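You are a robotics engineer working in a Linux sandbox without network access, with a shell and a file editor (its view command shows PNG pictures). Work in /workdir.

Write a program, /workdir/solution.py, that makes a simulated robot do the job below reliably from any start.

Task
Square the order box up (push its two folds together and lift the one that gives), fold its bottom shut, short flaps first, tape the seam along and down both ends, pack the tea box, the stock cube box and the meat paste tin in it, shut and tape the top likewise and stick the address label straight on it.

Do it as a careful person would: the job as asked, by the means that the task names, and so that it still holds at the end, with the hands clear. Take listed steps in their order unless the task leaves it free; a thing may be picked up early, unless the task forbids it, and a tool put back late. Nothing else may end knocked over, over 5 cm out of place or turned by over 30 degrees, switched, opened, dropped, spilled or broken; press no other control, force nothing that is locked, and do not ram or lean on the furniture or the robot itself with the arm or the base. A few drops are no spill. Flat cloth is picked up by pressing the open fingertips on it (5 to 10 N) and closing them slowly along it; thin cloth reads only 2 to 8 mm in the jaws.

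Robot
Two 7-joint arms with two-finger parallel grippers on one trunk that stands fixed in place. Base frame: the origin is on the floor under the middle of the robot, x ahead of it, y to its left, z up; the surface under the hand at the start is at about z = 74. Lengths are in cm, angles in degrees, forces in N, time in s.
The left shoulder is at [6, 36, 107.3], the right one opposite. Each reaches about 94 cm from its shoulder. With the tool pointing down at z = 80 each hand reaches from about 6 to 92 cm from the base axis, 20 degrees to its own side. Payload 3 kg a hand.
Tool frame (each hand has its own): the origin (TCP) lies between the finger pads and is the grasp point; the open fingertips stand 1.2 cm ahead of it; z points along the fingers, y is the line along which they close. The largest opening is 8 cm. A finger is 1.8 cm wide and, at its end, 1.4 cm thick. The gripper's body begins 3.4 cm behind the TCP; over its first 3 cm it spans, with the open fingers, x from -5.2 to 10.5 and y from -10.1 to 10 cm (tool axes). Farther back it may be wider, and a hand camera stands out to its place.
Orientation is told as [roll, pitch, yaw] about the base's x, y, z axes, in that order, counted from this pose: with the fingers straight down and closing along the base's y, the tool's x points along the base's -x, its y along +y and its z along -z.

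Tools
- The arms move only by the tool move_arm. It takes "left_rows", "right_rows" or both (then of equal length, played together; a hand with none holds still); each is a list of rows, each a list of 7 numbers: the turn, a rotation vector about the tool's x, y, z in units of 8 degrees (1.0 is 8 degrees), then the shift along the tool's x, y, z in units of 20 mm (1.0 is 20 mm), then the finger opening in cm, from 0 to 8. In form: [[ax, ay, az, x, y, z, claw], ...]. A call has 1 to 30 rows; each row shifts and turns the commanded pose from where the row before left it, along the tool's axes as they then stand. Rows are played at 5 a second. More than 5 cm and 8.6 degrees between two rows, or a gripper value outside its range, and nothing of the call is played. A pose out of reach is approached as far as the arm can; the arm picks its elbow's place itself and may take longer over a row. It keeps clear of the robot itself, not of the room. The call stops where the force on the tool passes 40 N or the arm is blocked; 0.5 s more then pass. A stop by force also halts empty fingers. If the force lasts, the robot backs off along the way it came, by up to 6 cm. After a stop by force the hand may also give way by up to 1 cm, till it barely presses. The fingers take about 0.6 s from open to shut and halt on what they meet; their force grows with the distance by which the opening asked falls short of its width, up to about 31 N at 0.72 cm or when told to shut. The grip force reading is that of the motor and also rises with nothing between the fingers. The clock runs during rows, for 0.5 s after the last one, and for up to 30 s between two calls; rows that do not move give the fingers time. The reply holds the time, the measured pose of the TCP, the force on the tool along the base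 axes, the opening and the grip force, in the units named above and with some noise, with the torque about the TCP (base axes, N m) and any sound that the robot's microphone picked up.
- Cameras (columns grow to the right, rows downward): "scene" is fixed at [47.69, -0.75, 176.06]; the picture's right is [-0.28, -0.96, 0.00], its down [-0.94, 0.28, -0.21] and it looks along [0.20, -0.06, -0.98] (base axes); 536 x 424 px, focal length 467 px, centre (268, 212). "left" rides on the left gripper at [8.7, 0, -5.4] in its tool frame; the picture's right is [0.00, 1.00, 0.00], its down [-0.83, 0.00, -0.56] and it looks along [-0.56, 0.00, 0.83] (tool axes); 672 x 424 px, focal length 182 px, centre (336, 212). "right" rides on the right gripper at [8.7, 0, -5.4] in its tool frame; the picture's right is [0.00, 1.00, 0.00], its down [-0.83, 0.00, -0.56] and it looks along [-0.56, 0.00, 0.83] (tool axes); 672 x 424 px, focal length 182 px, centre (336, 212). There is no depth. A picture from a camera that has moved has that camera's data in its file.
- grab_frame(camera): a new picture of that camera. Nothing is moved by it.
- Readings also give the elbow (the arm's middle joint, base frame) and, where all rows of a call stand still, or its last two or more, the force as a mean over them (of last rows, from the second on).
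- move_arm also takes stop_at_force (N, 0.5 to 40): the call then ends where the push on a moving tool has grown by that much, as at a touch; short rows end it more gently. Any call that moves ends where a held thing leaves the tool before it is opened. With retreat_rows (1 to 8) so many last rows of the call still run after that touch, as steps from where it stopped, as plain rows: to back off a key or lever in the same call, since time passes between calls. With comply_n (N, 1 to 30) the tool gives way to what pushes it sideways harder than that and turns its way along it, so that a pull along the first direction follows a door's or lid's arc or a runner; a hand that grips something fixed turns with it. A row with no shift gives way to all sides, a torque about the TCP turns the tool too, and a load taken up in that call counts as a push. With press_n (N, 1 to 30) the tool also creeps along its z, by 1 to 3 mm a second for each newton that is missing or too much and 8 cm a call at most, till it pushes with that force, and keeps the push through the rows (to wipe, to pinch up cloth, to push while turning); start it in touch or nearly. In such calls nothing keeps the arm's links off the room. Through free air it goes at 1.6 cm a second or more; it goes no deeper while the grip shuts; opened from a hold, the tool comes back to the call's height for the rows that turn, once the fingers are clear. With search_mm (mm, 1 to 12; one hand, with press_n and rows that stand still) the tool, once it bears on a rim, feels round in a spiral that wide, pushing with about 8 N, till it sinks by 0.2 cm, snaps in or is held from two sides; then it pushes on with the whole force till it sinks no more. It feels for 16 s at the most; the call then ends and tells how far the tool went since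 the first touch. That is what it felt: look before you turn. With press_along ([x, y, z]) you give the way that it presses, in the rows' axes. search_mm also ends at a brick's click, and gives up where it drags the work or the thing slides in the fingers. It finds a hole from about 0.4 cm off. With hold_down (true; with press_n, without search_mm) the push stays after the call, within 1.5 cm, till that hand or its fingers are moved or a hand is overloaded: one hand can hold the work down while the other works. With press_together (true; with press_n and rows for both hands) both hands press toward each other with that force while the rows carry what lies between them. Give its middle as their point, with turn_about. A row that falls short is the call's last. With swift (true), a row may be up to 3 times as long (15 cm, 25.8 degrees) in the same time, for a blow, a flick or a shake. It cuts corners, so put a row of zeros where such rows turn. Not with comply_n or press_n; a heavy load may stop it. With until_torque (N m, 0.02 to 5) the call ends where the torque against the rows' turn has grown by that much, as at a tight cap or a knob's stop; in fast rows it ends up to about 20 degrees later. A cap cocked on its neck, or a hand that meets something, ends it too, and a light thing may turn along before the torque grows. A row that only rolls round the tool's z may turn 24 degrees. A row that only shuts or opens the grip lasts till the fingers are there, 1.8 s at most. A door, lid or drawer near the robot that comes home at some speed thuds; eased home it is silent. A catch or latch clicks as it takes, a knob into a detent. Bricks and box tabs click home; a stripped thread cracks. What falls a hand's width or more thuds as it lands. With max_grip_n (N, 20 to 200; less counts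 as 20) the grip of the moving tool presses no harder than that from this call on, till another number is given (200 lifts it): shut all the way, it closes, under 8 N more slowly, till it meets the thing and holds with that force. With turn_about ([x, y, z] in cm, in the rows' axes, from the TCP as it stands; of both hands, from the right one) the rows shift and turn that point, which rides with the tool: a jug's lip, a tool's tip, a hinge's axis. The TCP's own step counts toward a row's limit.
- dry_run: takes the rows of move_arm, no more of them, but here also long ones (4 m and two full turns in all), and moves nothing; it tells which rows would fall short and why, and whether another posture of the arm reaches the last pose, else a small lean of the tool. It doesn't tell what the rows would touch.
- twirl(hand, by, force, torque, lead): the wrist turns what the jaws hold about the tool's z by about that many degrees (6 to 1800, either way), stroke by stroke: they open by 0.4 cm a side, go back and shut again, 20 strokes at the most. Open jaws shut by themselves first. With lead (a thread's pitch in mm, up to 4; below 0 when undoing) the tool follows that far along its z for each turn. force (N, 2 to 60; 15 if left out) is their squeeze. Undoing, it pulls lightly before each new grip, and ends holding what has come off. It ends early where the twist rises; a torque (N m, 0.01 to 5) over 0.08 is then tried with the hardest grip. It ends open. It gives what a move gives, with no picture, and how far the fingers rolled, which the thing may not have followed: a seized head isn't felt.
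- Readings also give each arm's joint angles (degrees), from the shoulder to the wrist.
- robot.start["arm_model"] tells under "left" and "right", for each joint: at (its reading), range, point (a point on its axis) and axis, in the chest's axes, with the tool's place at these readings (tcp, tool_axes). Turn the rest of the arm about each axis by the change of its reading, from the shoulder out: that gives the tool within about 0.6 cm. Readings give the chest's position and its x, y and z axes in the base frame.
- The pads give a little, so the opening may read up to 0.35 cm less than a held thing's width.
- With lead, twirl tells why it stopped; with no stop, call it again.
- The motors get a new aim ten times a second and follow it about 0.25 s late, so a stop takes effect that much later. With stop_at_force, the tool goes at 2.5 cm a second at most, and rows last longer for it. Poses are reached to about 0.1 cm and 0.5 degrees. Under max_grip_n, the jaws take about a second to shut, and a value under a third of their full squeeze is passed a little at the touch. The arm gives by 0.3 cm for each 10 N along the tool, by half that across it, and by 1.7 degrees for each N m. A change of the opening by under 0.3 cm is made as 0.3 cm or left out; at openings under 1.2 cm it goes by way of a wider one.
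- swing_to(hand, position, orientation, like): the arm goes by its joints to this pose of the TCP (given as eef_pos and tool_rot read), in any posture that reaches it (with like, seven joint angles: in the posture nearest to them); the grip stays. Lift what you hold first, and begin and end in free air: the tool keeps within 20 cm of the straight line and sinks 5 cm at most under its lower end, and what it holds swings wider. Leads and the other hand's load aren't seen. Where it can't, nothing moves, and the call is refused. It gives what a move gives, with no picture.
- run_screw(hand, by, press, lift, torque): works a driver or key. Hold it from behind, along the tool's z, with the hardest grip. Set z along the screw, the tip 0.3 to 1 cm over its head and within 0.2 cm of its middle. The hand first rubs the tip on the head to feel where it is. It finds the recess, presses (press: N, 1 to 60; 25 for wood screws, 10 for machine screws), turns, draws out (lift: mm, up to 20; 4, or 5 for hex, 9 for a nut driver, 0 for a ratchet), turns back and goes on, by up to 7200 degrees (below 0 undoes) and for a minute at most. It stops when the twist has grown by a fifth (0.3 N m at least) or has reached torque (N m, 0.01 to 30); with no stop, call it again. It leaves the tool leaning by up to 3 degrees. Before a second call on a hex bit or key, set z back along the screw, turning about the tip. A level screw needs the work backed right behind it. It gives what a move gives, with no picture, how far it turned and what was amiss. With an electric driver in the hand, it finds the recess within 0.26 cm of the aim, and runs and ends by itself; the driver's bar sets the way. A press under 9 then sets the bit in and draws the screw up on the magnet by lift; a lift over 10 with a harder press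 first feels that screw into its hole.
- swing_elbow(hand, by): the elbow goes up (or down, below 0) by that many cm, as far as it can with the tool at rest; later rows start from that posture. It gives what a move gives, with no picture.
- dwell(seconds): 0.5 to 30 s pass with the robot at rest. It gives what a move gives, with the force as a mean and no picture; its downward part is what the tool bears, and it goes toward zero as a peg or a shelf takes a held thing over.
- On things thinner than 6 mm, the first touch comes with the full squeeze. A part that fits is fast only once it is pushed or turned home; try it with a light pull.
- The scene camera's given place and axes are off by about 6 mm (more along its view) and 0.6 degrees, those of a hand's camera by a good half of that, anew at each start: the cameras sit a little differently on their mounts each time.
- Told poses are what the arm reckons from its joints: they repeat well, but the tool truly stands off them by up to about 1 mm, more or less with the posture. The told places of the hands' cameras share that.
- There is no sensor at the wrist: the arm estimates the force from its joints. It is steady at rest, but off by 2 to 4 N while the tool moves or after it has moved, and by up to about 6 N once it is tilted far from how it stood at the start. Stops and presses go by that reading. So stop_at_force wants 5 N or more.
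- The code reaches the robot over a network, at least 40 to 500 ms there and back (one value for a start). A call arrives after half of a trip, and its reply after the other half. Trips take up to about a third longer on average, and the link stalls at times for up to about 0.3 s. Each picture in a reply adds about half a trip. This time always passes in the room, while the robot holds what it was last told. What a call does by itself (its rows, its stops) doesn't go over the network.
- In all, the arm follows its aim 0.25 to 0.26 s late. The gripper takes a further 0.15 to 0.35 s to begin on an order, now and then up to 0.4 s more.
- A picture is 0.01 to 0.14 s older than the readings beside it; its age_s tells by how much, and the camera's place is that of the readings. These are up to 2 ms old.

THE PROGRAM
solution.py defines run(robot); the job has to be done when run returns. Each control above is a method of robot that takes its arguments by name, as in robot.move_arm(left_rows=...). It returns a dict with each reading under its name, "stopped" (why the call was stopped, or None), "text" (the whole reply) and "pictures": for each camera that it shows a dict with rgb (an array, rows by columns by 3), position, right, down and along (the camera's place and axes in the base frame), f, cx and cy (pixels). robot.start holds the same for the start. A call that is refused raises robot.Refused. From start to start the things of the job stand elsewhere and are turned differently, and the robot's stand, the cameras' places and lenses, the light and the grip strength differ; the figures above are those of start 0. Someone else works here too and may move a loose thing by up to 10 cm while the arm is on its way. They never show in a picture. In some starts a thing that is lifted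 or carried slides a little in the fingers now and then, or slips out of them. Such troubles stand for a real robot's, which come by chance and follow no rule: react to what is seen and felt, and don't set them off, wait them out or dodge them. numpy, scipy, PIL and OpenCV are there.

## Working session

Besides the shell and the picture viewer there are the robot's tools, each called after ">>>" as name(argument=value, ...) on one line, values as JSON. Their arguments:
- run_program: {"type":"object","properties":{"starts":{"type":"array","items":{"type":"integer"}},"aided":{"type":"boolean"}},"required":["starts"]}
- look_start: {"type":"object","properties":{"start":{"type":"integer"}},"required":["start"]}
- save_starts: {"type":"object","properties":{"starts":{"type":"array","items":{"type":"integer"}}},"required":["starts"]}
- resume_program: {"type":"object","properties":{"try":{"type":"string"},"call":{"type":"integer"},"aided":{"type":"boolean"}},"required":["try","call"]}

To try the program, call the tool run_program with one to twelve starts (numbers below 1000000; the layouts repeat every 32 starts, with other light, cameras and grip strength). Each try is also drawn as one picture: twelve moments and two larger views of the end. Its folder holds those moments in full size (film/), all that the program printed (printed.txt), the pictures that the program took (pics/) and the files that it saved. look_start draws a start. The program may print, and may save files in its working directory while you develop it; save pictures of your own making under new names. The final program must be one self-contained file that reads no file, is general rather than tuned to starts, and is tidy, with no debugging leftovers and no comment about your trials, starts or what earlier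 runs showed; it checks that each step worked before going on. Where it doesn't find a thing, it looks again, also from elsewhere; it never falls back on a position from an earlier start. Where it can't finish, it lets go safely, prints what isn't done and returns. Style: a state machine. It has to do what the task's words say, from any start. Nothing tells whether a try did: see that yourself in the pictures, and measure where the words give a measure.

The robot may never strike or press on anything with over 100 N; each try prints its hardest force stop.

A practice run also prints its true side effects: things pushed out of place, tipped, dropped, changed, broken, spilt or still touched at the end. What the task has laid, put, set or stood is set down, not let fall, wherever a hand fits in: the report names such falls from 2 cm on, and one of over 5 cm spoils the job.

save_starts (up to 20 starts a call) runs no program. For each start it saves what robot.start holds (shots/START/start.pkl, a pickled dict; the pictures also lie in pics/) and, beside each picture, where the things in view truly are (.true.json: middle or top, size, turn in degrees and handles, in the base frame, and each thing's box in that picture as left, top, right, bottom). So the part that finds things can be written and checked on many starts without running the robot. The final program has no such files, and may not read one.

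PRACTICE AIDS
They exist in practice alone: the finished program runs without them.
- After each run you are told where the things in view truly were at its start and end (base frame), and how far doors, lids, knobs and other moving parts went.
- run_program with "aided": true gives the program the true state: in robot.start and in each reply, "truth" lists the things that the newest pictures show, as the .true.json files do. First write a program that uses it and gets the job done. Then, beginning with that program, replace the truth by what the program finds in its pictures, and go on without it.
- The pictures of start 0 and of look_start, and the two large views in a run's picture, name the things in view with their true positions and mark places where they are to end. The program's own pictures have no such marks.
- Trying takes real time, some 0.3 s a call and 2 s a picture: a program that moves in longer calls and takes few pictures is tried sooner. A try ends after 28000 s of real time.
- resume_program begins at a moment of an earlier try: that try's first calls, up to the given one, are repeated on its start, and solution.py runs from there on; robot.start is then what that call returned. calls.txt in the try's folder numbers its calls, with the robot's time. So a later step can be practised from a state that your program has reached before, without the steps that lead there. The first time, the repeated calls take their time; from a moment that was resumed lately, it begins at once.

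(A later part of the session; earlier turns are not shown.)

```bash
cd /workdir; ls; ls src; wc -l src/*.py; cat src/a_base.py
```

```text
c_job_old.py
cal.py
cal2.py
chk.py
col.py
data.py
e.py
e_square.py
ev.py
ev1.py
ev2.py
ev3.py
ev4.py
ev5.py
inhand.py
k1.py
k2.py
k3.py
k4.py
k5.py
k6.py
kin.py
lay.py
lib0.py
lib1.py
mk.py
mont.py
pics
pl.sh
runs
shots
solution.py
src
st1.py
start0
tab.py
tab2.py
v
vis.py
zoom.py
a_base.py
b_stub.py
b_vision.py
c_job.py
d_dev.py
  248 src/a_base.py
    8 src/b_stub.py
  325 src/b_vision.py
  635 src/c_job.py
  102 src/d_dev.py
 1318 total
"""Erect, fill, tape and label the order box with two arms.

The job is a state machine (class Job). Each state looks with the hand cameras,
acts, checks the result and names the next state.

A pose is a pair (position, axes): the TCP in the base frame and a matrix whose
columns are the tool's x, y and z. Lengths are in cm, angles in degrees.
"""
from dataclasses import astuple, dataclass, replace
from functools import partial
from itertools import combinations, islice, product

import cv2
import numpy as np
from numpy.lib.stride_tricks import sliding_window_view
from scipy.ndimage import map_coordinates
from scipy.optimize import least_squares
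from scipy.spatial.transform import Rotation

X, Y, Z = np.eye(3)
TABLE = 74.0
SIDE = {'left': 1, 'right': -1}
SHOULDER = {hand: np.array([6.0, 36.0 * side, 107.3]) for hand, side in SIDE.items()}
TOOL_DOWN = np.diag([-1.0, 1.0, -1.0])
PLAIN_POSTURE = [0, -22, 10, 138, 0, 45, 15]

# The order box.
LENGTH, WIDTH, WALL, FLAP, BOARD = 24.0, 17.0, 10.1, 8.5, 0.35
HALF_LENGTH, HALF_WIDTH = LENGTH / 2 + BOARD, WIDTH / 2 + BOARD
TUBE = WALL + 2 * FLAP

# The tape gun: its roller in the tool frame of the hand that holds it.
ROLLER, ROLLER_RADIUS = np.array([-17.25, -3.3, 0.0]), 1.25
HANDLE_WIDTH = 2.2


class Setback(Exception):
    """A step has not worked. The job goes on from the state back_to, or else tries the same one again."""

    def __init__(self, trouble, back_to=None):
        super().__init__(trouble)
        self.back_to = back_to


def check(condition, trouble, back_to=None):
    if not condition:
        raise Setback(trouble, back_to)


# ---------------------------------------------------------------- geometry

def sind(angle):
    return np.sin(np.radians(angle))


def cosd(angle):
    return np.cos(np.radians(angle))


def unit(vector):
    return np.asarray(vector, float) / np.linalg.norm(vector)


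def heading(angle):
    return np.array([cosd(angle), sind(angle), 0.0])


def bearing(vector):
    return np.degrees(np.arctan2(vector[1], vector[0]))


def wrap(angle, period=360):
    return (angle + period / 2) % period - period / 2


def rot(axis, angle):
    return Rotation.from_rotvec(unit(axis) * np.radians(angle)).as_matrix()


def axes(z, x):
    """Tool axes with the fingers along z and the camera's side toward x."""
    z = unit(z)
    x = unit(x - z * (x @ z))
    return np.column_stack([x, np.cross(z, x), z])


def placing(tool_point, point, tool_axes):
    """The pose that brings a point of the tool to a point of the room."""
    return point - tool_axes @ np.asarray(tool_point, float), tool_axes


def shifted(pose, shift):
    return pose[0] + shift, pose[1]


def turn_between(start, end):
    return Rotation.from_matrix(start.T @ end).as_rotvec()


@dataclass
class Spot:
    """A place on the table with a direction."""
    x: float
    y: float
    yaw: float

    @property
    def centre(self):
        return np.array([self.x, self.y, TABLE])

    @property
    def along(self):
        return heading(self.yaw)

    @property
    def across(self):
        return heading(self.yaw + 90)

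    def point(self, along=0.0, across=0.0, up=0.0):
        return self.centre + along * self.along + across * self.across + up * Z

    def moved(self, along=0.0, across=0.0):
        return Spot(*self.point(along, across)[:2], self.yaw)

    def toward(self, other, share):
        return Spot(*(mine + share * (theirs - mine) for mine, theirs in zip(astuple(self), astuple(other))))

    def distance(self, other):
        return np.hypot(self.x - other.x, self.y - other.y)


# ------------------------------------------------------------------ motion

class Arms:
    """Turns paths of poses into rows and keeps the latest readings."""

    def __init__(self, robot):
        self.robot = robot
        self.reading = robot.start
        self.claw = {hand: 8.0 for hand in SIDE}
        self.aim = {hand: self.pose(hand) for hand in SIDE}
        self.heard = ''

    def pose(self, hand):
        turn = Rotation.from_euler('xyz', self.reading[hand + '_tool_rot'], degrees=True)
        return np.array(self.reading[hand + '_eef_pos'], float), turn.as_matrix() @ TOOL_DOWN

    def point(self, hand, tool_point):
        position, tool_axes = self.pose(hand)
        return position + tool_axes @ tool_point

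    def force(self, hand):
        return np.array(self.reading[hand + '_wrist_force'], float)

    def squeeze(self, leftward):
        """How hard the two hands push toward each other."""
        return (self.force('left') - self.force('right')) @ leftward / 2

    def width(self, hand):
        return self.reading[hand + '_width']

    def sync(self, *hands):
        for hand in hands:
            self.aim[hand] = self.pose(hand)

    def rows(self, hand, poses):
        rows, (position, tool_axes) = [], self.aim[hand]
        for next_position, next_axes in poses:
            turn = np.degrees(turn_between(tool_axes, next_axes)) / 8
            shift = tool_axes.T @ (next_position - position) / 2
            rows.append([*turn.tolist(), *shift.tolist(), float(self.claw[hand])])
            position, tool_axes = next_position, next_axes
        return rows

    def subdivide(self, path, step, turn, pivot):
        """One pose a row for each hand. The tool's point pivot goes in straight lines."""
        fine = {hand: [] for hand in path[0]}
        last = self.aim
        for poses in path:
            starts = {hand: last[hand][0] + last[hand][1] @ pivot for hand in fine}
            shifts = {hand: poses[hand][0] + poses[hand][1] @ pivot - starts[hand] for hand in fine}
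            turns = {hand: turn_between(last[hand][1], poses[hand][1]) for hand in fine}
            count = int(np.ceil(max(max(np.linalg.norm(shifts[hand]) / step,
                                        np.degrees(np.linalg.norm(turns[hand])) / turn, 0.5)
                                    for hand in fine) - 1e-6))
            for hand, k in product(fine, np.arange(1, count + 1) / count):
                tool_axes = last[hand][1] @ Rotation.from_rotvec(k * turns[hand]).as_matrix()
                fine[hand].append(placing(pivot, starts[hand] + k * shifts[hand], tool_axes))
            last = poses
        return fine

    def move(self, path, step=4.5, turn=8.0, claw=None, pivot=np.zeros(3), **options):
        """Play a list of {hand: pose}, at most step cm and turn degrees a row. False if stopped."""
        fine = self.subdivide(path, step, turn, pivot)
        if claw is not None:
            self.claw.update(dict.fromkeys(fine, claw))
        self.heard = ''
        for first in range(0, len(next(iter(fine.values()))), 30):
            part = {hand: poses[first:first + 30] for hand, poses in fine.items()}
            rows = {hand + '_rows': self.rows(hand, poses) for hand, poses in part.items()}
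            self.reading = self.robot.move_arm(**rows, **options)
            self.heard += ' '.join(line for line in self.reading['text'].splitlines() if line.startswith('heard'))
            self.aim = {**self.aim, **{hand: poses[-1] for hand, poses in part.items()}}
            short = any(np.linalg.norm(self.pose(hand)[0] - self.aim[hand][0]) > 2.0 for hand in part)
            if self.reading['stopped'] or short:
                self.sync(*part)
                return False
        return True

    def go(self, hand, *poses, **options):
        return self.move([{hand: pose} for pose in poses], **options)

    def shift(self, shifts, **options):
        return self.move([{hand: shifted(self.aim[hand], by) for hand, by in shifts.items()}], **options)

    def travel(self, path, **options):
        """A move through free air, which has to arrive."""
        self.sync(*path[0])
        check(self.move(path, **options), 'an arm did not reach its place')
        if any(self.lags(hand) for hand in path[0]):
            self.sync(*path[0])
            self.move(path[-1:])

    def lags(self, hand):
        (position, tool_axes), aim = self.pose(hand), self.aim[hand]
        return np.linalg.norm(position - aim[0]) > 0.25 or np.linalg.norm(turn_between(tool_axes, aim[1])) > 0.015

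    def unwind(self, hand):
        """If the arm has wound its shoulder or forearm up, swing it back to the plain posture."""
        if np.abs(self.reading[hand + '_joint angles'][0:5:2]).max() > 75:
            self.reading = self.robot.swing_to(hand=hand, position=self.reading[hand + '_eef_pos'],
                                               orientation=self.reading[hand + '_tool_rot'], like=PLAIN_POSTURE)
            self.sync(hand)

    def grip(self, hand, opening, **options):
        self.go(hand, self.aim[hand], self.aim[hand], claw=opening, **options)
        return self.width(hand)

    def reaches(self, hand, *poses):
        return 'every row is in reach' in self.robot.dry_run(**{hand + '_rows': self.rows(hand, poses)})['text']

    def bear_down(self, hand, force, unloaded):
        """From a touch, press down until the hand bears that force more than unloaded."""
        for _ in range(4):
            missing = force - (self.force(hand) - unloaded)[2]
            if missing < 2:
                return
            self.shift({hand: -min(missing / 35, 0.4) * Z})
```

```bash
cd /workdir; cat src/b_vision.py
```

```text
# ------------------------------------------------------------------ models
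# A model is a list of convex faces in the frame of its Spot: along, across, up.

def rectangle(length, width, along=0.0, across=0.0):
    return np.array([(1, 1), (-1, 1), (-1, -1), (1, -1)]) * (length / 2, width / 2) + (along, across)


def circle(radius, along=0.0, across=0.0):
    return np.array([(along + radius * cosd(a), across + radius * sind(a)) for a in range(0, 360, 18)])


def sheet(outline, height):
    return np.column_stack([outline, np.full(len(outline), height)])


def prism(outline, low, high):
    bottom, top = sheet(outline, low), sheet(outline, high)
    return [top] + [np.array([bottom[k - 1], bottom[k], top[k], top[k - 1]]) for k in range(len(top))]


def section(shear):
    """The corners of the box, seen along its tube."""
    signs = rectangle(2, 2)
    return signs @ [[LENGTH / 2 + BOARD * sind(shear), 0], [HALF_WIDTH * cosd(shear), WIDTH / 2 * sind(shear) + BOARD]]


def flaps(rim, angles, outward=Z):
    """The flaps on a rim, counted left, near, right, far. At 0 they go on from the walls, at 90 they are shut."""
    faces = []
    for start, end, angle in zip(rim, np.roll(rim, -1, axis=0), angles):
        edge = unit(end - start)
        hinge = np.array([start + 0.5 * edge, end - 0.5 * edge]) + BOARD * sind(angle) * outward
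        faces.append(np.vstack([hinge, hinge[::-1] + FLAP * (outward * cosd(angle) + np.cross(Z, edge) * sind(angle))]))
    return faces


def lying_tube(shear):
    corners = section(shear)
    faces = prism(corners, -WALL / 2, WALL / 2)[1:]
    for end in (-1, 1):
        faces += flaps(sheet(corners, end * WALL / 2), np.zeros(4), end * Z)
    return [face[:, (2, 0, 1)] * (1, -1, 1) + corners[0, 1] * Z for face in faces]


def standing_box(deck, shear, *flap_angles):
    faces = prism(section(shear), 0, deck - BOARD)
    return faces + flaps(faces[0], flap_angles)


FLAP_ANGLES = {'open': (0, 0, 0, 0), 'short flaps shut': (0, 90, 0, 90), 'long flaps ajar': (45, 90, 45, 90),
               'shut': (90, 90, 90, 90)}

GOODS = {'tea box': (10.0, 5.5, 4.0), 'stock cube box': (7.5, 4.8, 2.8), 'meat paste tin': (5.4, 5.4, 3.8)}

# For each thing on the table: its colour, the parts that have that colour and the ways it may be turned.
# The gun's Spot is where the jaws take it.
LOOKS = {
    'tea box': ('green', prism(rectangle(10.0, 5.5), 0, 4.0), range(0, 180, 20)),
    'stock cube box': ('orange', prism(rectangle(7.5, 4.8), 0, 2.8), range(0, 180, 20)),
    'meat paste tin': ('gold', [sheet(circle(2.7), 3.8)], [0]),
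    'tape gun': ('red', prism(rectangle(12.8, 2.0, -5.55), 1.6, 4.3) + [sheet(circle(3.6, 6.85, 2.75), 5.4)],
                 range(-48, 49, 8)),
    'label feeder': ('dark', prism(rectangle(11.0, 12.0), 0, 7.3), range(-36, 37, 18)),
}
LABEL_PAPER = [sheet(rectangle(9.8, 7.6, -0.8), 0)]
FEEDER_HEIGHT = 7.5

# The room that each takes up, in blocks of length, width, height, along and across.
BLOCKS = {
    **{name: [(*size, 0, 0)] for name, size in GOODS.items()},
    'tape gun': [(13, 2.4, 4.4, -5.5, 0), (10.6, 10.6, 5.8, 6.9, 2.7), (10, 6, 5.6, 14, -1.5)],
    'label feeder': [(14.2, 12, 7.7, -1.5, 0)],
}


# ------------------------------------------------------------------ vision

def ramp(value, zero, one):
    return np.clip((value - zero) / (one - zero), 0, 1)


class View:
    """The part of a hand camera's picture that is clear of the fingers."""

    ROWS = 262
    # Hue, its tolerance, and the strengths at which a colour begins and is full.
    HUES = {'card': (55, 25, 0.06, 0.3), 'orange': (55, 20, 0.3, 0.55), 'gold': (85, 15, 0.08, 0.25),
            'green': (160, 25, 0.06, 0.25), 'red': (4, 18, 0.25, 0.6)}

    def __init__(self, hand, picture):
        self.hand = hand
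        self.told = np.array(picture['position']), np.column_stack([picture[key] for key in ('right', 'down', 'along')])
        self.position, self.axes = self.told
        self.focal, self.centre = picture['f'], np.array([picture['cx'], picture['cy']]) - 0.5
        rgb = np.asarray(picture['rgb'], np.uint8)
        self.grey = cv2.cvtColor(rgb[:self.ROWS], cv2.COLOR_RGB2GRAY)
        # Colours are taken relative to the grey things in view, starting from the gripper's body.
        logs = np.log(cv2.GaussianBlur(rgb.astype(np.float32), (0, 0), 0.8) + 6)
        chroma, light = -np.diff(logs, axis=2), logs.mean(axis=2)
        neutral = np.linalg.norm(chroma - np.median(chroma[-30:], axis=(0, 1)), axis=2) < 0.1
        chroma = (chroma - np.median(chroma[neutral], axis=0))[:self.ROWS]
        self.light = (light - np.median(light[neutral]))[:self.ROWS]
        self.hue = np.degrees(np.arctan2(chroma[..., 1], chroma[..., 0]))
        self.strength = np.linalg.norm(chroma, axis=2)
        self.maps = {}

    def correct(self, error):
        """Allow for the camera's seat on its mount: a shift and a turn in its own axes."""
        position, camera_axes = self.told
        self.position = position + camera_axes @ error[:3]
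        self.axes = camera_axes @ Rotation.from_rotvec(error[3:], degrees=True).as_matrix()
        return self

    def project(self, points):
        local = (points - self.position) @ self.axes
        return self.centre + self.focal * local[..., :2] / np.maximum(local[..., 2:], 0.5)

    def colour_map(self, colour):
        """From 0 to 1, how much each pixel has that colour. Print is filled in."""
        if colour not in self.maps:
            if colour in self.HUES:
                hue, tolerance, faint, full = self.HUES[colour]
                share = ramp(np.abs(wrap(self.hue - hue)), tolerance + 8, tolerance) * ramp(self.strength, faint, full)
            else:
                share = ramp(self.strength, 0.28, 0.16) * ramp(self.light, *{'dark': (-0.3, -0.6), 'white': (-0.1, 0.25)}[colour])
            size = 3 if colour in ('card', 'red', 'dark') else 7
            self.maps[colour] = cv2.morphologyEx(share.astype(np.float32), cv2.MORPH_CLOSE, np.ones((size, size)))
        return self.maps[colour]

    @staticmethod
    def sample(image, pixels, outside=0.0):
        return map_coordinates(image, [pixels[..., 1], pixels[..., 0]], order=1, cval=outside, output=float)

    def share(self, colour, points):
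        return self.sample(self.colour_map(colour), self.project(points))

    def outline(self, faces, points, tangents):
        """Which points on the edges lie on the outline of the faces, and its outward normals there."""
        silhouette = np.zeros(np.add(self.grey.shape, 400), np.uint8)
        for face in faces:
            corners = np.clip(self.project(face) + 200, -9000, 9000)
            cv2.fillConvexPoly(silhouette, np.round(corners * 8).astype(np.int32), 1, shift=3)
        pixels = self.project(points)
        normals = (self.project(points + 0.05 * tangents) - pixels) @ [[0, 1], [-1, 0]]
        normals /= np.linalg.norm(normals, axis=1, keepdims=True) + 1e-9
        behind, ahead = (self.sample(silhouette, pixels + 200 + side * 2 * normals) for side in (-1, 1))
        chosen = np.flatnonzero(np.abs(behind - ahead) > 0.9)
        return chosen, pixels[chosen], (normals * np.sign(behind - ahead)[:, None])[chosen]

    def edges(self, colour, pixels, normals, reach):
        """How far along each normal the colour ends; nan where it does not."""
        steps = np.arange(-reach - 2.5, reach + 2.51, 0.25)
        profiles = self.sample(self.colour_map(colour), pixels[:, None] + steps[:, None] * normals[:, None], np.nan)
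        weights = np.sin(np.linspace(0, 2 * np.pi, 21))
        drops = np.nan_to_num(sliding_window_view(profiles, 21, axis=1) @ weights / weights[:10].sum())
        offsets = steps[10:-10]
        best = np.argmax(drops - 0.15 * np.abs(offsets) / reach, axis=1)
        return np.where(drops.max(axis=1, initial=0) > 0.3, offsets[best], np.nan)

    def features(self):
        """Rays in the camera's axes to the picture's key points, and their descriptors."""
        points, descriptors = cv2.SIFT_create(contrastThreshold=0.02, enable_precise_upscale=True).detectAndCompute(self.grey, None)
        rays = sheet((np.array([point.pt for point in points]) - self.centre) / self.focal, 1)
        return (rays / np.linalg.norm(rays, axis=1, keepdims=True),
                np.sqrt(descriptors / descriptors.sum(axis=1, keepdims=True)))


def ray_gaps(first, second, first_rays, second_rays):
    """By what angle, in radians, rays from two views miss each other."""
    base = unit(second.position - first.position)
    first_rays, second_rays = first_rays @ first.axes.T, second_rays @ second.axes.T
    first_normals, second_normals = np.cross(base, first_rays), np.cross(base, second_rays)
    return ((first_normals * second_rays).sum(axis=-1)
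            / np.sqrt((first_normals ** 2).sum(axis=-1) + (second_normals ** 2).sum(axis=-1)))


def search(views, colour, faces, spots, height):
    """The likeliest of the spots, best first: the model has its colour there and its surroundings have not."""
    inside = np.vstack([face.mean(axis=0) + 0.8 * (np.vstack([face, (face + np.roll(face, 1, axis=0)) / 2]) - face.mean(axis=0))
                        for face in faces] + [face.mean(axis=0) for face in faces])
    low, high = inside.min(axis=0), inside.max(axis=0)
    ring = sheet((low + high)[:2] / 2 + circle(1.0) * (0.7 * (high - low)[:2] + 2), (low + high)[2] / 2)
    merits = []
    for part in np.array_split(spots, len(spots) // 1500 + 1):
        turns = Rotation.from_euler('z', part[:, 2:], degrees=True).as_matrix()
        points = np.vstack([inside, ring]) @ turns.transpose(0, 2, 1) + sheet(part[:, :2], TABLE + height)[:, None]
        shares = sum(view.share(colour, points) for view in views)
        merits.extend(shares[:, :len(inside)].mean(axis=1) - 0.6 * shares[:, len(inside):].mean(axis=1))
    merits = np.array(merits)
    while merits.max() > 0.15:
        best = spots[np.argmax(merits)]
        merits[np.linalg.norm((spots - best) * (1, 1, 0.03), axis=1) < 4] = 0
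        yield best


def fit(views, colour, model, guess, height):
    """Move x, y, yaw and the model's own angles until its outline lies on the colour's edges.

    Returns them with the share of the outline that does, in each view.
    """
    def placed(values):
        turn = rot(Z, values[2])
        return [face @ turn.T + (values[0], values[1], TABLE + height) for face in model(*values[3:])]

    def sides(values):
        faces = placed(values)
        starts = np.vstack(faces)
        return starts, np.vstack([np.roll(face, -1, axis=0) for face in faces]) - starts

    def edge_points(values):
        starts, spans = sides(values)
        return starts[owners] + fractions[:, None] * spans[owners]

    def misses(values):
        points = edge_points(values)
        return np.concatenate([((view.project(points[chosen]) - targets) * normals).sum(axis=1)
                               for view, chosen, targets, normals in matches] + [(values - guess)[2:] / 15])

    values = guess = np.array(guess, float)
    counts = np.ceil(np.linalg.norm(sides(values)[1], axis=1) / 0.9).astype(int)
    owners = np.repeat(np.arange(len(counts)), counts)
    fractions = np.concatenate([(np.arange(count) + 0.5) / count for count in counts])
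    for reach in (14, 9, 6, 4, 3, 2):
        matches, support = [], []
        for view in views:
            chosen, pixels, normals = view.outline(placed(values), edge_points(values), sides(values)[1][owners])
            offsets = view.edges(colour, pixels, normals, reach)
            seen = np.isfinite(offsets)
            matches.append((view, chosen[seen], (pixels + offsets[:, None] * normals)[seen], normals[seen]))
            in_picture = np.isfinite(view.sample(view.light, pixels, np.nan))
            support.append(np.sum(np.abs(offsets[seen]) < reach) / max(in_picture.sum(), len(chosen) / 2, 1))
        values = least_squares(misses, values, bounds=(guess - 20, guess + 20), loss='cauchy', f_scale=reach / 3, max_nfev=8).x
    return values, np.array(support)


def locate(views, colour, model, spots, angles=(), height=0.0, tries=8):
    """The best fit from among the spots, and its support in each view."""
    fits = [((0, 0, 0), np.zeros(len(views)))]
    for spot in islice(search(views, colour, model(*angles), spots, height), tries):
        fits.append(fit(views, colour, model, [*spot, *angles], height))
        if fits[-1][1].mean() > 0.8:
            break
    values, support = max(fits, key=lambda found: found[1].max() + found[1].mean())
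    return Spot(*values[:3]), support


def grid(xs, ys, yaws):
    return np.array(list(product(xs, ys, yaws)), float)


def around(spot, span, turn):
    offsets = np.arange(-span, span + 0.1, 1.5)
    return grid(spot.x + offsets, spot.y + offsets, spot.yaw + np.arange(-turn, turn + 1, 10))


def see_box(views, shapes, spots, deck):
    """Which of the shapes the box has and where it is, or None."""
    models = {'flat': (partial(lying_tube, 2), ()), 'lying': (lying_tube, (63,)),
              **{shape: (partial(standing_box, deck), (90, *angles)) for shape, angles in FLAP_ANGLES.items()}}
    fits = {shape: locate(views, 'card', models[shape][0], spots, models[shape][1], tries=2) for shape in shapes}
    shape = max(fits, key=lambda shape: fits[shape][1].mean())
    spot, support = fits[shape]
    return (shape, spot) if support.mean() > 0.55 else None


def see_thing(views, name, height=0.0, near=None):
    """Where the thing is, or None."""
    colour, faces, yaws = LOOKS[name]
    spots = around(near, 12, 0) if near else grid(np.arange(42, 97, 1.5), np.arange(-76, 53, 1.5), [0])
    spot, support = locate(views, colour, lambda: faces, np.vstack([spots * (1, 1, 0) + (0, 0, yaw) for yaw in yaws]),
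                           height=height)
    return spot if support.max() > (0.45 if near else 0.68) else None


def see_label(views, near, height):
    spot, support = locate(views, 'white', lambda: LABEL_PAPER, around(near, 7.5, 30), height=height)
    return spot if support.max() > 0.7 else None


def see_tape(views, box, deck):
    """Whether tape covers both sides of the seam and runs down the near end."""
    def covered(points, beside):
        def strength(view, across):
            return view.sample(view.strength, view.project(points + across * box.across), np.nan)
        return max(np.mean(np.minimum(strength(view, -0.6), strength(view, 0.6))
                           > np.fmin(strength(view, -beside), strength(view, beside)) + 0.08) for view in views)
    return (covered(np.array([box.point(along, 0, deck) for along in range(-11, 12)]), 6) > 0.85
            and covered(np.array([box.point(-HALF_LENGTH, 0, deck - down) for down in (1, 1.5, 2, 2.5, 3)]), 6) > 0.7)


class Cameras:
    """The two hand cameras."""

    def __init__(self, robot):
        self.robot = robot
        self.errors = {hand: np.zeros(6) for hand in SIDE}

    def look(self, *hands):
        return [View(hand, self.robot.grab_frame(camera=hand)['pictures'][hand]).correct(self.errors[hand])
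                for hand in hands]

    def calibrate(self, views):
        """Find how the cameras sit on their mounts, from points that several views share."""
        matches = []
        for (first, (rays, looks)), (second, (other_rays, other_looks)) in combinations(
                [(view, view.features()) for view in views], 2):
            likeness = looks @ other_looks.T * (np.abs(ray_gaps(first, second, rays[:, None], other_rays)) < 0.03)
            partners = likeness.argmax(axis=1)
            second_best, best = np.sort(likeness, axis=1)[:, -2:].T
            sure = ((likeness.argmax(axis=0)[partners] == np.arange(len(rays)))
                    & (best > 0.88) & (1 - best < 0.55 * (1 - second_best)))
            matches.append((first, second, rays[sure], other_rays[partners[sure]]))

        def misses(errors):
            self.errors = dict(zip(SIDE, errors.reshape(2, 6)))
            for view in views:
                view.correct(self.errors[view.hand])
            return np.concatenate([views[0].focal * ray_gaps(*match) for match in matches] + [0.6 * errors])

        errors = np.zeros(12)
        for scale in (2, 0.8, 0.3):
            errors = least_squares(misses, errors, loss='cauchy', f_scale=scale).x
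        misses(errors)
```

```bash
cd /workdir; sed -n 1,330p src/c_job.py
```

```text
# --------------------------------------------------------------- clearance

def gripper_outline(opening):
    """Points on the outside of a gripper, in its tool frame."""
    body = product((-2.2, 2.2), np.linspace(-10, 10, 9), (-3.4, -10))
    block = product((-5.2,), (-1.5, 1.5), (-4.6, -8))
    camera = product((6, 8, 10.5), (-1.5, 1.5), (-4.6, -7.5))
    wrist = [(5 * cosd(a), 5 * sind(a), z) for a in range(0, 360, 45) for z in (-14, -20)]
    fingers = product((-0.9, 0.9), np.outer((-1, 1), (opening / 2, opening / 2 + 1.4)).ravel(), (1.2,))
    return np.array([*body, *block, *camera, *wrist, *fingers], float)


def clearance(points, spot, size):
    """How far the points keep from a block that stands on the table; below 0 inside it."""
    local = (np.atleast_2d(points) - spot.centre) @ np.column_stack([spot.along, spot.across, Z])
    excess = np.abs(local) - [size[0] / 2, size[1] / 2, size[2]]
    return np.min(np.linalg.norm(np.maximum(excess, 0), axis=1) + np.minimum(excess.max(axis=1), 0))


def pointing_down(swing, tilt=0.0):
    """Tool axes with the camera swung round from the robot's side and lowered by tilt."""
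    return rot(Z, swing) @ TOOL_DOWN @ rot(Y, -tilt)


def spare_reach(hand, pose):
    """How much farther the arm could stretch with the tool pointing about downward."""
    return 78.0 - np.linalg.norm((pose[0] - 20 * pose[1][:, 2] - SHOULDER[hand])[:2])


# --------------------------------------------------------------------- job

@dataclass(frozen=True)
class Clamp:
    """Both hands' fingertips against opposite walls of the box. They slide if they lean much."""
    spot: Spot      # under the point between the hands
    half: float     # from that point to the walls
    height: float
    rolls: tuple    # of the left and the right hand, from the camera pointing up
    gap: float = 0.0
    turn: float = 0.0

    TIP = np.array([0.9, 0.0, 1.2])
    LEAN = 12

    def but(self, **changes):
        return replace(self, **changes)

    def poses(self, *gaps):
        across, poses = self.spot.across, {}
        for (hand, side), roll, gap in zip(SIDE.items(), self.rolls, gaps or [self.gap] * 2):
            tool_axes = rot(across, roll + self.turn) @ axes(-side * across * cosd(self.LEAN) - Z * sind(self.LEAN), Z)
            poses[hand] = placing(self.TIP, self.spot.point(0, side * (self.half + gap), self.height), tool_axes)
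        return poses


@dataclass(frozen=True)
class Stowage:
    """How one of the goods is held and where it goes on the floor of the box."""
    hand: str           # its camera points to the long wall on its own side
    place: tuple        # the middle of the thing, along and across the box
    overhang: float     # how far that lies from the TCP toward the camera
    grip_height: float  # the TCP above its underside
    tilt: float = 0.0   # of the hand alone, toward its camera
    lean: float = 0.0   # of hand and thing, away from the robot
    spare: float = 0.0  # left under it, so that the fingers keep off its neighbour


# The hand all but fills the box, and the short flaps sweep its ends when they are
# creased. So the goods go in near the middle, the lowest first.
STOWAGE = {
    'stock cube box': Stowage('right', (-3.7, -0.5), 2.75, 2.1, lean=20.0),
    'meat paste tin': Stowage('right', (1.55, 5.2), -0.7, 3.3, tilt=16.0),
    'tea box': Stowage('left', (1.75, -3.1), -0.45, 3.7, spare=0.5),
}

# Where the left hand goes to calibrate its camera (x, y, height, swing, tilt); the right one mirrors it.
SURVEY = [(50, 24, 29, 0, 40), (62, 38, 30, 25, 5), (66, 26, 28, -30, -5), (68, 32, 30, -85, 15), (60, 30, 30, -45, 25),
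          (58, 20, 38, 10, 5)]

STEPS = ['square the box up', 'fold the bottom shut', 'tape the bottom', 'pack the goods',
         'fold the top shut', 'tape the top', 'stick the label on']


class Job:
    """The state machine. Each state is a method that returns the next one."""

    TRIES = 4

    def __init__(self, robot):
        self.arms = Arms(robot)
        self.eyes = Eyes(robot)
        self.box = None
        self.bench = None
        self.things = {}
        self.gun_home = None
        self.upright = False
        self.packed = []
        self.done = []

    def run(self, state='survey'):
        setbacks = {}
        while state:
            try:
                state = self.step(state)
            except (Setback, self.arms.robot.Refused) as trouble:
                print(f'{state}: {trouble}')
                setbacks[state] = setbacks.get(state, 0) + 1
                self.withdraw()
                if setbacks[state] == self.TRIES:
                    break
        missing = [step for step in STEPS if step not in self.done]
        print('Not done: ' + ', '.join(missing) if missing else 'The order is packed, taped and labelled.')

    def step(self, state):
        return getattr(self, state)()

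    def withdraw(self):
        self.rise(28)

    # ---- shared moves

    @property
    def deck(self):
        """The height of the shut end of the box."""
        return 10.64 if self.upright else 18.87

    def lookout(self, hand, spot):
        return spot.centre + [-13.0, 22.0 * SIDE[hand], 39.0], pointing_down(0, tilt=20)

    def stand_back(self, spot=None):
        self.arms.travel([{hand: self.lookout(hand, spot or self.box) for hand in SIDE}], claw=8)
        for hand in SIDE:
            self.arms.unwind(hand)

    def find_box(self, shape):
        self.stand_back()
        self.box = self.eyes.box(shape, self.box, self.upright)
        return self.box

    def rise(self, height, *hands):
        """Lift the hands straight up to at least that height over the table."""
        hands = hands or SIDE
        self.arms.sync(*hands)
        self.arms.shift({hand: max(0, TABLE + height - self.arms.aim[hand][0][2]) * Z for hand in hands})

    def tighten(self, clamp, unloaded):
        """Close both hands on the box until they hold it."""
        while True:
            self.arms.move([clamp.poses()], step=0.4)
            missing = 11 - (self.arms.squeeze(clamp.spot.across) - unloaded)
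            if missing < 1.5:
                return clamp
            clamp = clamp.but(gap=clamp.gap - min(missing / 35, 0.3))
            check(clamp.gap > -1.4, 'the hands found no box between them')

    def quarter_turn(self, clamp, unloaded, spot, height):
        """Lift the box, turn its near side up, set it down and let go. Returns the open clamp."""
        arms = self.arms
        turning = [clamp.but(spot=clamp.spot.toward(spot, turn / 90), height=22, turn=turn) for turn in range(15, 91, 15)]
        check(arms.move([held.poses() for held in [clamp.but(height=22)] + turning], step=1.5),
              'the box met something as it was turned')
        check(arms.squeeze(spot.across) - unloaded > 3, 'the box slipped from the hands')
        clamp = turning[-1].but(height=height + 0.1)
        arms.move([clamp.but(height=height + 3).poses()], step=1.5)
        arms.move([clamp.poses(), clamp.poses(), clamp.poses(2, 2)], step=0.4)
        return clamp.but(gap=2)

    def let_go(self, clamp):
        self.arms.move([clamp.but(height=clamp.height + 6, gap=3).poses(), clamp.but(height=34, gap=8).poses()])

    # ---- states

    def survey(self):
        views = []
        for x, y, up, swing, tilt in SURVEY:
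            self.arms.travel([{hand: (np.array([x, side * y - 4, TABLE + up]), pointing_down(side * swing, tilt))
                               for hand, side in SIDE.items()}], claw=8)
            views += self.eyes.look(*SIDE)
        self.stand_back(Spot(66, -4, 0))
        self.box = self.eyes.box('flat', None, False)
        self.things = {name: self.eyes.thing(name, SIDE) for name in SIZE}
        self.gun_home = self.things['tape gun']
        return 'square'

    def choose_bench(self):
        """Where to work: within easy reach, about where the blank lay and clear of the other things."""
        def merit(spot):
            room = min(clearance(spot.centre, other, SIZE[name]) - (21 if name == 'label feeder' else 17.5)
                       for name, other in self.things.items())
            return min(room, 0) + 0.1 * min(room, 4) - 0.05 * abs(spot.y + 8) - 0.1 * abs(spot.x - 62)
        xs = np.maximum(np.arange(60, 66), self.box.x - 11)
        return max((Spot(x, self.box.y + dy, -12) for x, dy in product(xs, range(-12, 13))), key=merit)

    def square(self):
        """Push the folds together, lift the one that gives and bend it well past upright."""
        arms = self.arms

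        def hands(shear, squeeze, lift=0.0, roll=None, lean=None, shift=0.0):
            """Finger sides at both folds. Sheared far over, the tube rolls on its lower edge."""
            u, v = self.box.along, self.box.across
            if roll is None:
                roll = np.interp(shear, (40, 80), (0, 1)) * np.degrees(
                    np.arctan2(WIDTH * sind(shear), LENGTH + WIDTH * cosd(shear)))
                lift += np.interp(shear, (7, 22, 60, 80), (0, 3, 3, 0)) if cramped else 0
            if lean is None:
                lean = max(0, shear - roll - 42) - (np.interp(shear, (10, 25), (22, 0)) if cramped else 0)
            left = LENGTH * (v * cosd(roll) + Z * sind(roll))
            right = WIDTH * (-v * cosd(shear - roll) + Z * sind(shear - roll))
            edge = self.box.point(0, -shift - (left + right) @ v / 2, BOARD + lift)
            gap = np.interp(shear, (2, 90), (0, 0.25)) - squeeze
            steep = shear - roll - lean
            dodge = max(0, 4.3 * sind(steep) - 5.8 * cosd(steep)) / sind(shear - roll)
            return {'left': placing((-0.9, 0, 1.2), edge + left + (gap + dodge) * v, rot(u, -lean) @ axes(-Z, v)),
                    'right': placing((-0.9, 0, 1.0), edge + right - gap * v, axes(-Z, -v))}

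        cramped = False
        position, tool_axes = hands(2, -0.8)['left']
        outline = position + gripper_outline(4) @ tool_axes.T
        cramped = clearance(outline, self.things['label feeder'], SIZE['label feeder']) < 1.5
        arms.travel([hands(2, 0, 14)], claw=4)
        self.box = self.eyes.box('flat', self.box, False)
        self.bench = self.choose_bench()

        # Coming down inside the folds and moving out nudges aside what lies too near them.
        arms.travel([hands(2, 2, 5)])
        check(arms.move([hands(2, 2, 1), hands(2, -0.8, 1), hands(2, -0.8)], step=0.5, stop_at_force=12),
              'the fingers met something on their way to the folds')
        unloaded = arms.squeeze(self.box.across)
        arms.move([hands(2, 0.4), hands(7, 0.4), hands(7, 0.9)], step=0.2)
        check(arms.squeeze(self.box.across) - unloaded > 6, 'the fingers found no folds to push')
        shears = np.linspace(7, 131, 22)[1:]
        check(arms.move([hands(shear, np.interp(shear, (7, 25), (0.9, 0.4))) for shear in shears], step=1.2),
              'the blank jammed')
        arms.move([hands(120, 0.4), hands(110, 0.4), hands(103, 0.4, roll=30, shift=1),
                   hands(98, 0.4, roll=20, lean=36, shift=2), hands(92, 0.4, roll=10, lean=30, shift=3),
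                   hands(86, 0.4, roll=4, lean=20, shift=3), hands(80, 0.4, roll=0, lean=10, shift=3)], step=1.2)
        arms.move([hands(80, -2, roll=0, lean=10, shift=3), hands(80, -3, 3, roll=0, lean=0, shift=3)], step=0.5)
        arms.shift({'left': 14 * Z, 'right': 2 * Z - 3 * self.box.across})
        self.rise(26)
        self.box = Spot(*self.box.point(0, -5)[:2], self.box.yaw)
        return 'stand_on_end'

    def stand_on_end(self):
        """Clamp the tube between the hands and stand it up with its bottom flaps on top."""
        arms, tube = self.arms, self.find_box('lying')
        hold, toward_bottom = 12.0, 1.2
        # The two pairs of fingertips stand at an angle, so only a square tube fits between them.
        clamp = Clamp(tube.moved(-toward_bottom), HALF_LENGTH, hold, rolls=(-55, -25))
        arms.travel([clamp.but(height=29).poses(3, 6)], claw=4.5)
        check(arms.move([clamp.but(height=hold - 1.3).poses(2, 5)], step=2), 'a hand met something beside the tube')
        unloaded = arms.squeeze(tube.across)
        arms.move([clamp.but(height=hold - 1.3).poses(0.3, 2), clamp.but(height=hold - 0.4).poses(0, 0.8),
                   clamp.poses(-0.2, -0.2)], step=0.4)
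        clamp = self.tighten(clamp.but(height=hold + 0.3, gap=-0.4), unloaded)
        clamp = self.tighten(clamp.but(height=hold + 1.5), unloaded)
        spot = Spot(self.bench.x + hold - HALF_WIDTH, self.bench.y, 0)
        self.let_go(self.quarter_turn(clamp, unloaded, spot, TUBE / 2 + toward_bottom))
        self.box = replace(self.bench, yaw=-90)
        self.done.append('square the box up')
        return 'fold_short_flaps'

    def fold_short_flaps(self):
        """Bend both short flaps far into the box, so that they spring back only to level."""
        arms, box = self.arms, self.find_box('open')
        hinge = self.deck - 0.62
        crosswise = abs(box.yaw) > 45

        def hands(angle, radius, gap=0.0, up=0.0):
            poses = {}
            for hand, side in SIDE.items():
                out = -side * box.along
                aside = -box.across if crosswise else side * box.across
                tool_axes = rot(np.cross(Z, out), np.interp(angle, (0, 50), (-15, 0))) @ axes(
                    -Z, aside * cosd(28) + out * sind(28))
                inner = -np.sign(tool_axes[:, 1] @ out)
                tip = (np.interp(angle, (70, 100), (0, 0.9)), inner * np.interp(angle, (70, 100), (5.4, 4.0)), 1.2)
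                flap, face = Z * cosd(angle) - out * sind(angle), out * cosd(angle) + Z * sind(angle)
                point = box.point(up=hinge + up) + LENGTH / 2 * out + 2 * aside + radius * flap + (BOARD + gap) * face
                poses[hand] = placing(tip, point, tool_axes)
            return poses

        def fold(angles):
            return [hands(angle, np.interp(angle, (0, 90, 128, 135), (7, 5, 4, 3.8))) for angle in angles]

        arms.travel([hands(0, 7, 1.8, 5)], claw=8)
        check(arms.move([hands(0, 7, 1.8)], step=0.5, stop_at_force=10), 'a finger came down on a flap')
        check(arms.move(fold(range(0, 121, 10)), step=1), 'the short flaps jammed')
        check(arms.move(fold(range(125, 171, 5)), step=0.4, stop_at_force=14), 'the short flaps met something')
        arms.move(fold([170]) * 10)
        arms.move([hands(angle, 4.2) for angle in range(150, 69, -10)], step=1)
        self.rise(self.deck + 14)
        return 'turn_lengthwise' if crosswise else 'fold_long_flaps'

    def turn_lengthwise(self):
        """Take the box by a long flap and slide it round until its seam points away from the robot."""
        arms, box = self.arms, self.find_box('open' if self.upright else 'short flaps shut')

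        def pinch(k, up=0.0):
            spot = box.toward(self.bench, k)
            return (spot.point(0, -(WIDTH + BOARD) / 2, self.deck + FLAP - 2.3 + up),
                    pointing_down(spot.yaw + (0 if self.upright else 180)))

        arms.travel([{'right': pinch(0, 8)}], claw=5)
        check(arms.go('right', pinch(0), step=2), 'the hand came down on the box')
        check(0.15 < arms.grip('right', 0) < 0.8, 'the jaws missed the flap')
        check(arms.go('right', *map(pinch, np.linspace(0, 1, 13)[1:]), step=1.5), 'the box met something')
        arms.grip('right', 4)
        arms.go('right', pinch(1, 8))
        arms.travel([{'right': pinch(0.3, 12)}])
        self.box = self.bench
        return 'fold_short_flaps' if self.upright else 'fold_long_flaps'

    def fold_long_flaps(self):
        arms, box = self.arms, self.find_box('short flaps shut')

        def hands(angle, gap=0.0, up=0.0):
            poses = {}
            for hand, side in SIDE.items():
                out = side * box.across
                flap, face = Z * cosd(angle) - out * sind(angle), out * cosd(angle) + Z * sind(angle)
                point = (box.point(0, side * WIDTH / 2, self.deck - 0.27 + up)
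                         + max(3.75, 6 - angle / 40) * flap + (BOARD + gap) * face)
                poses[hand] = placing((np.interp(angle, (55, 75), (-0.9, 0.9)), 0, 1.2), point,
                                      rot(np.cross(Z, out), 25) @ axes(-Z, out))
            return poses

        arms.travel([hands(0, 3, 8)], claw=5)
        arms.move([hands(0, 1.5)], step=2)
```

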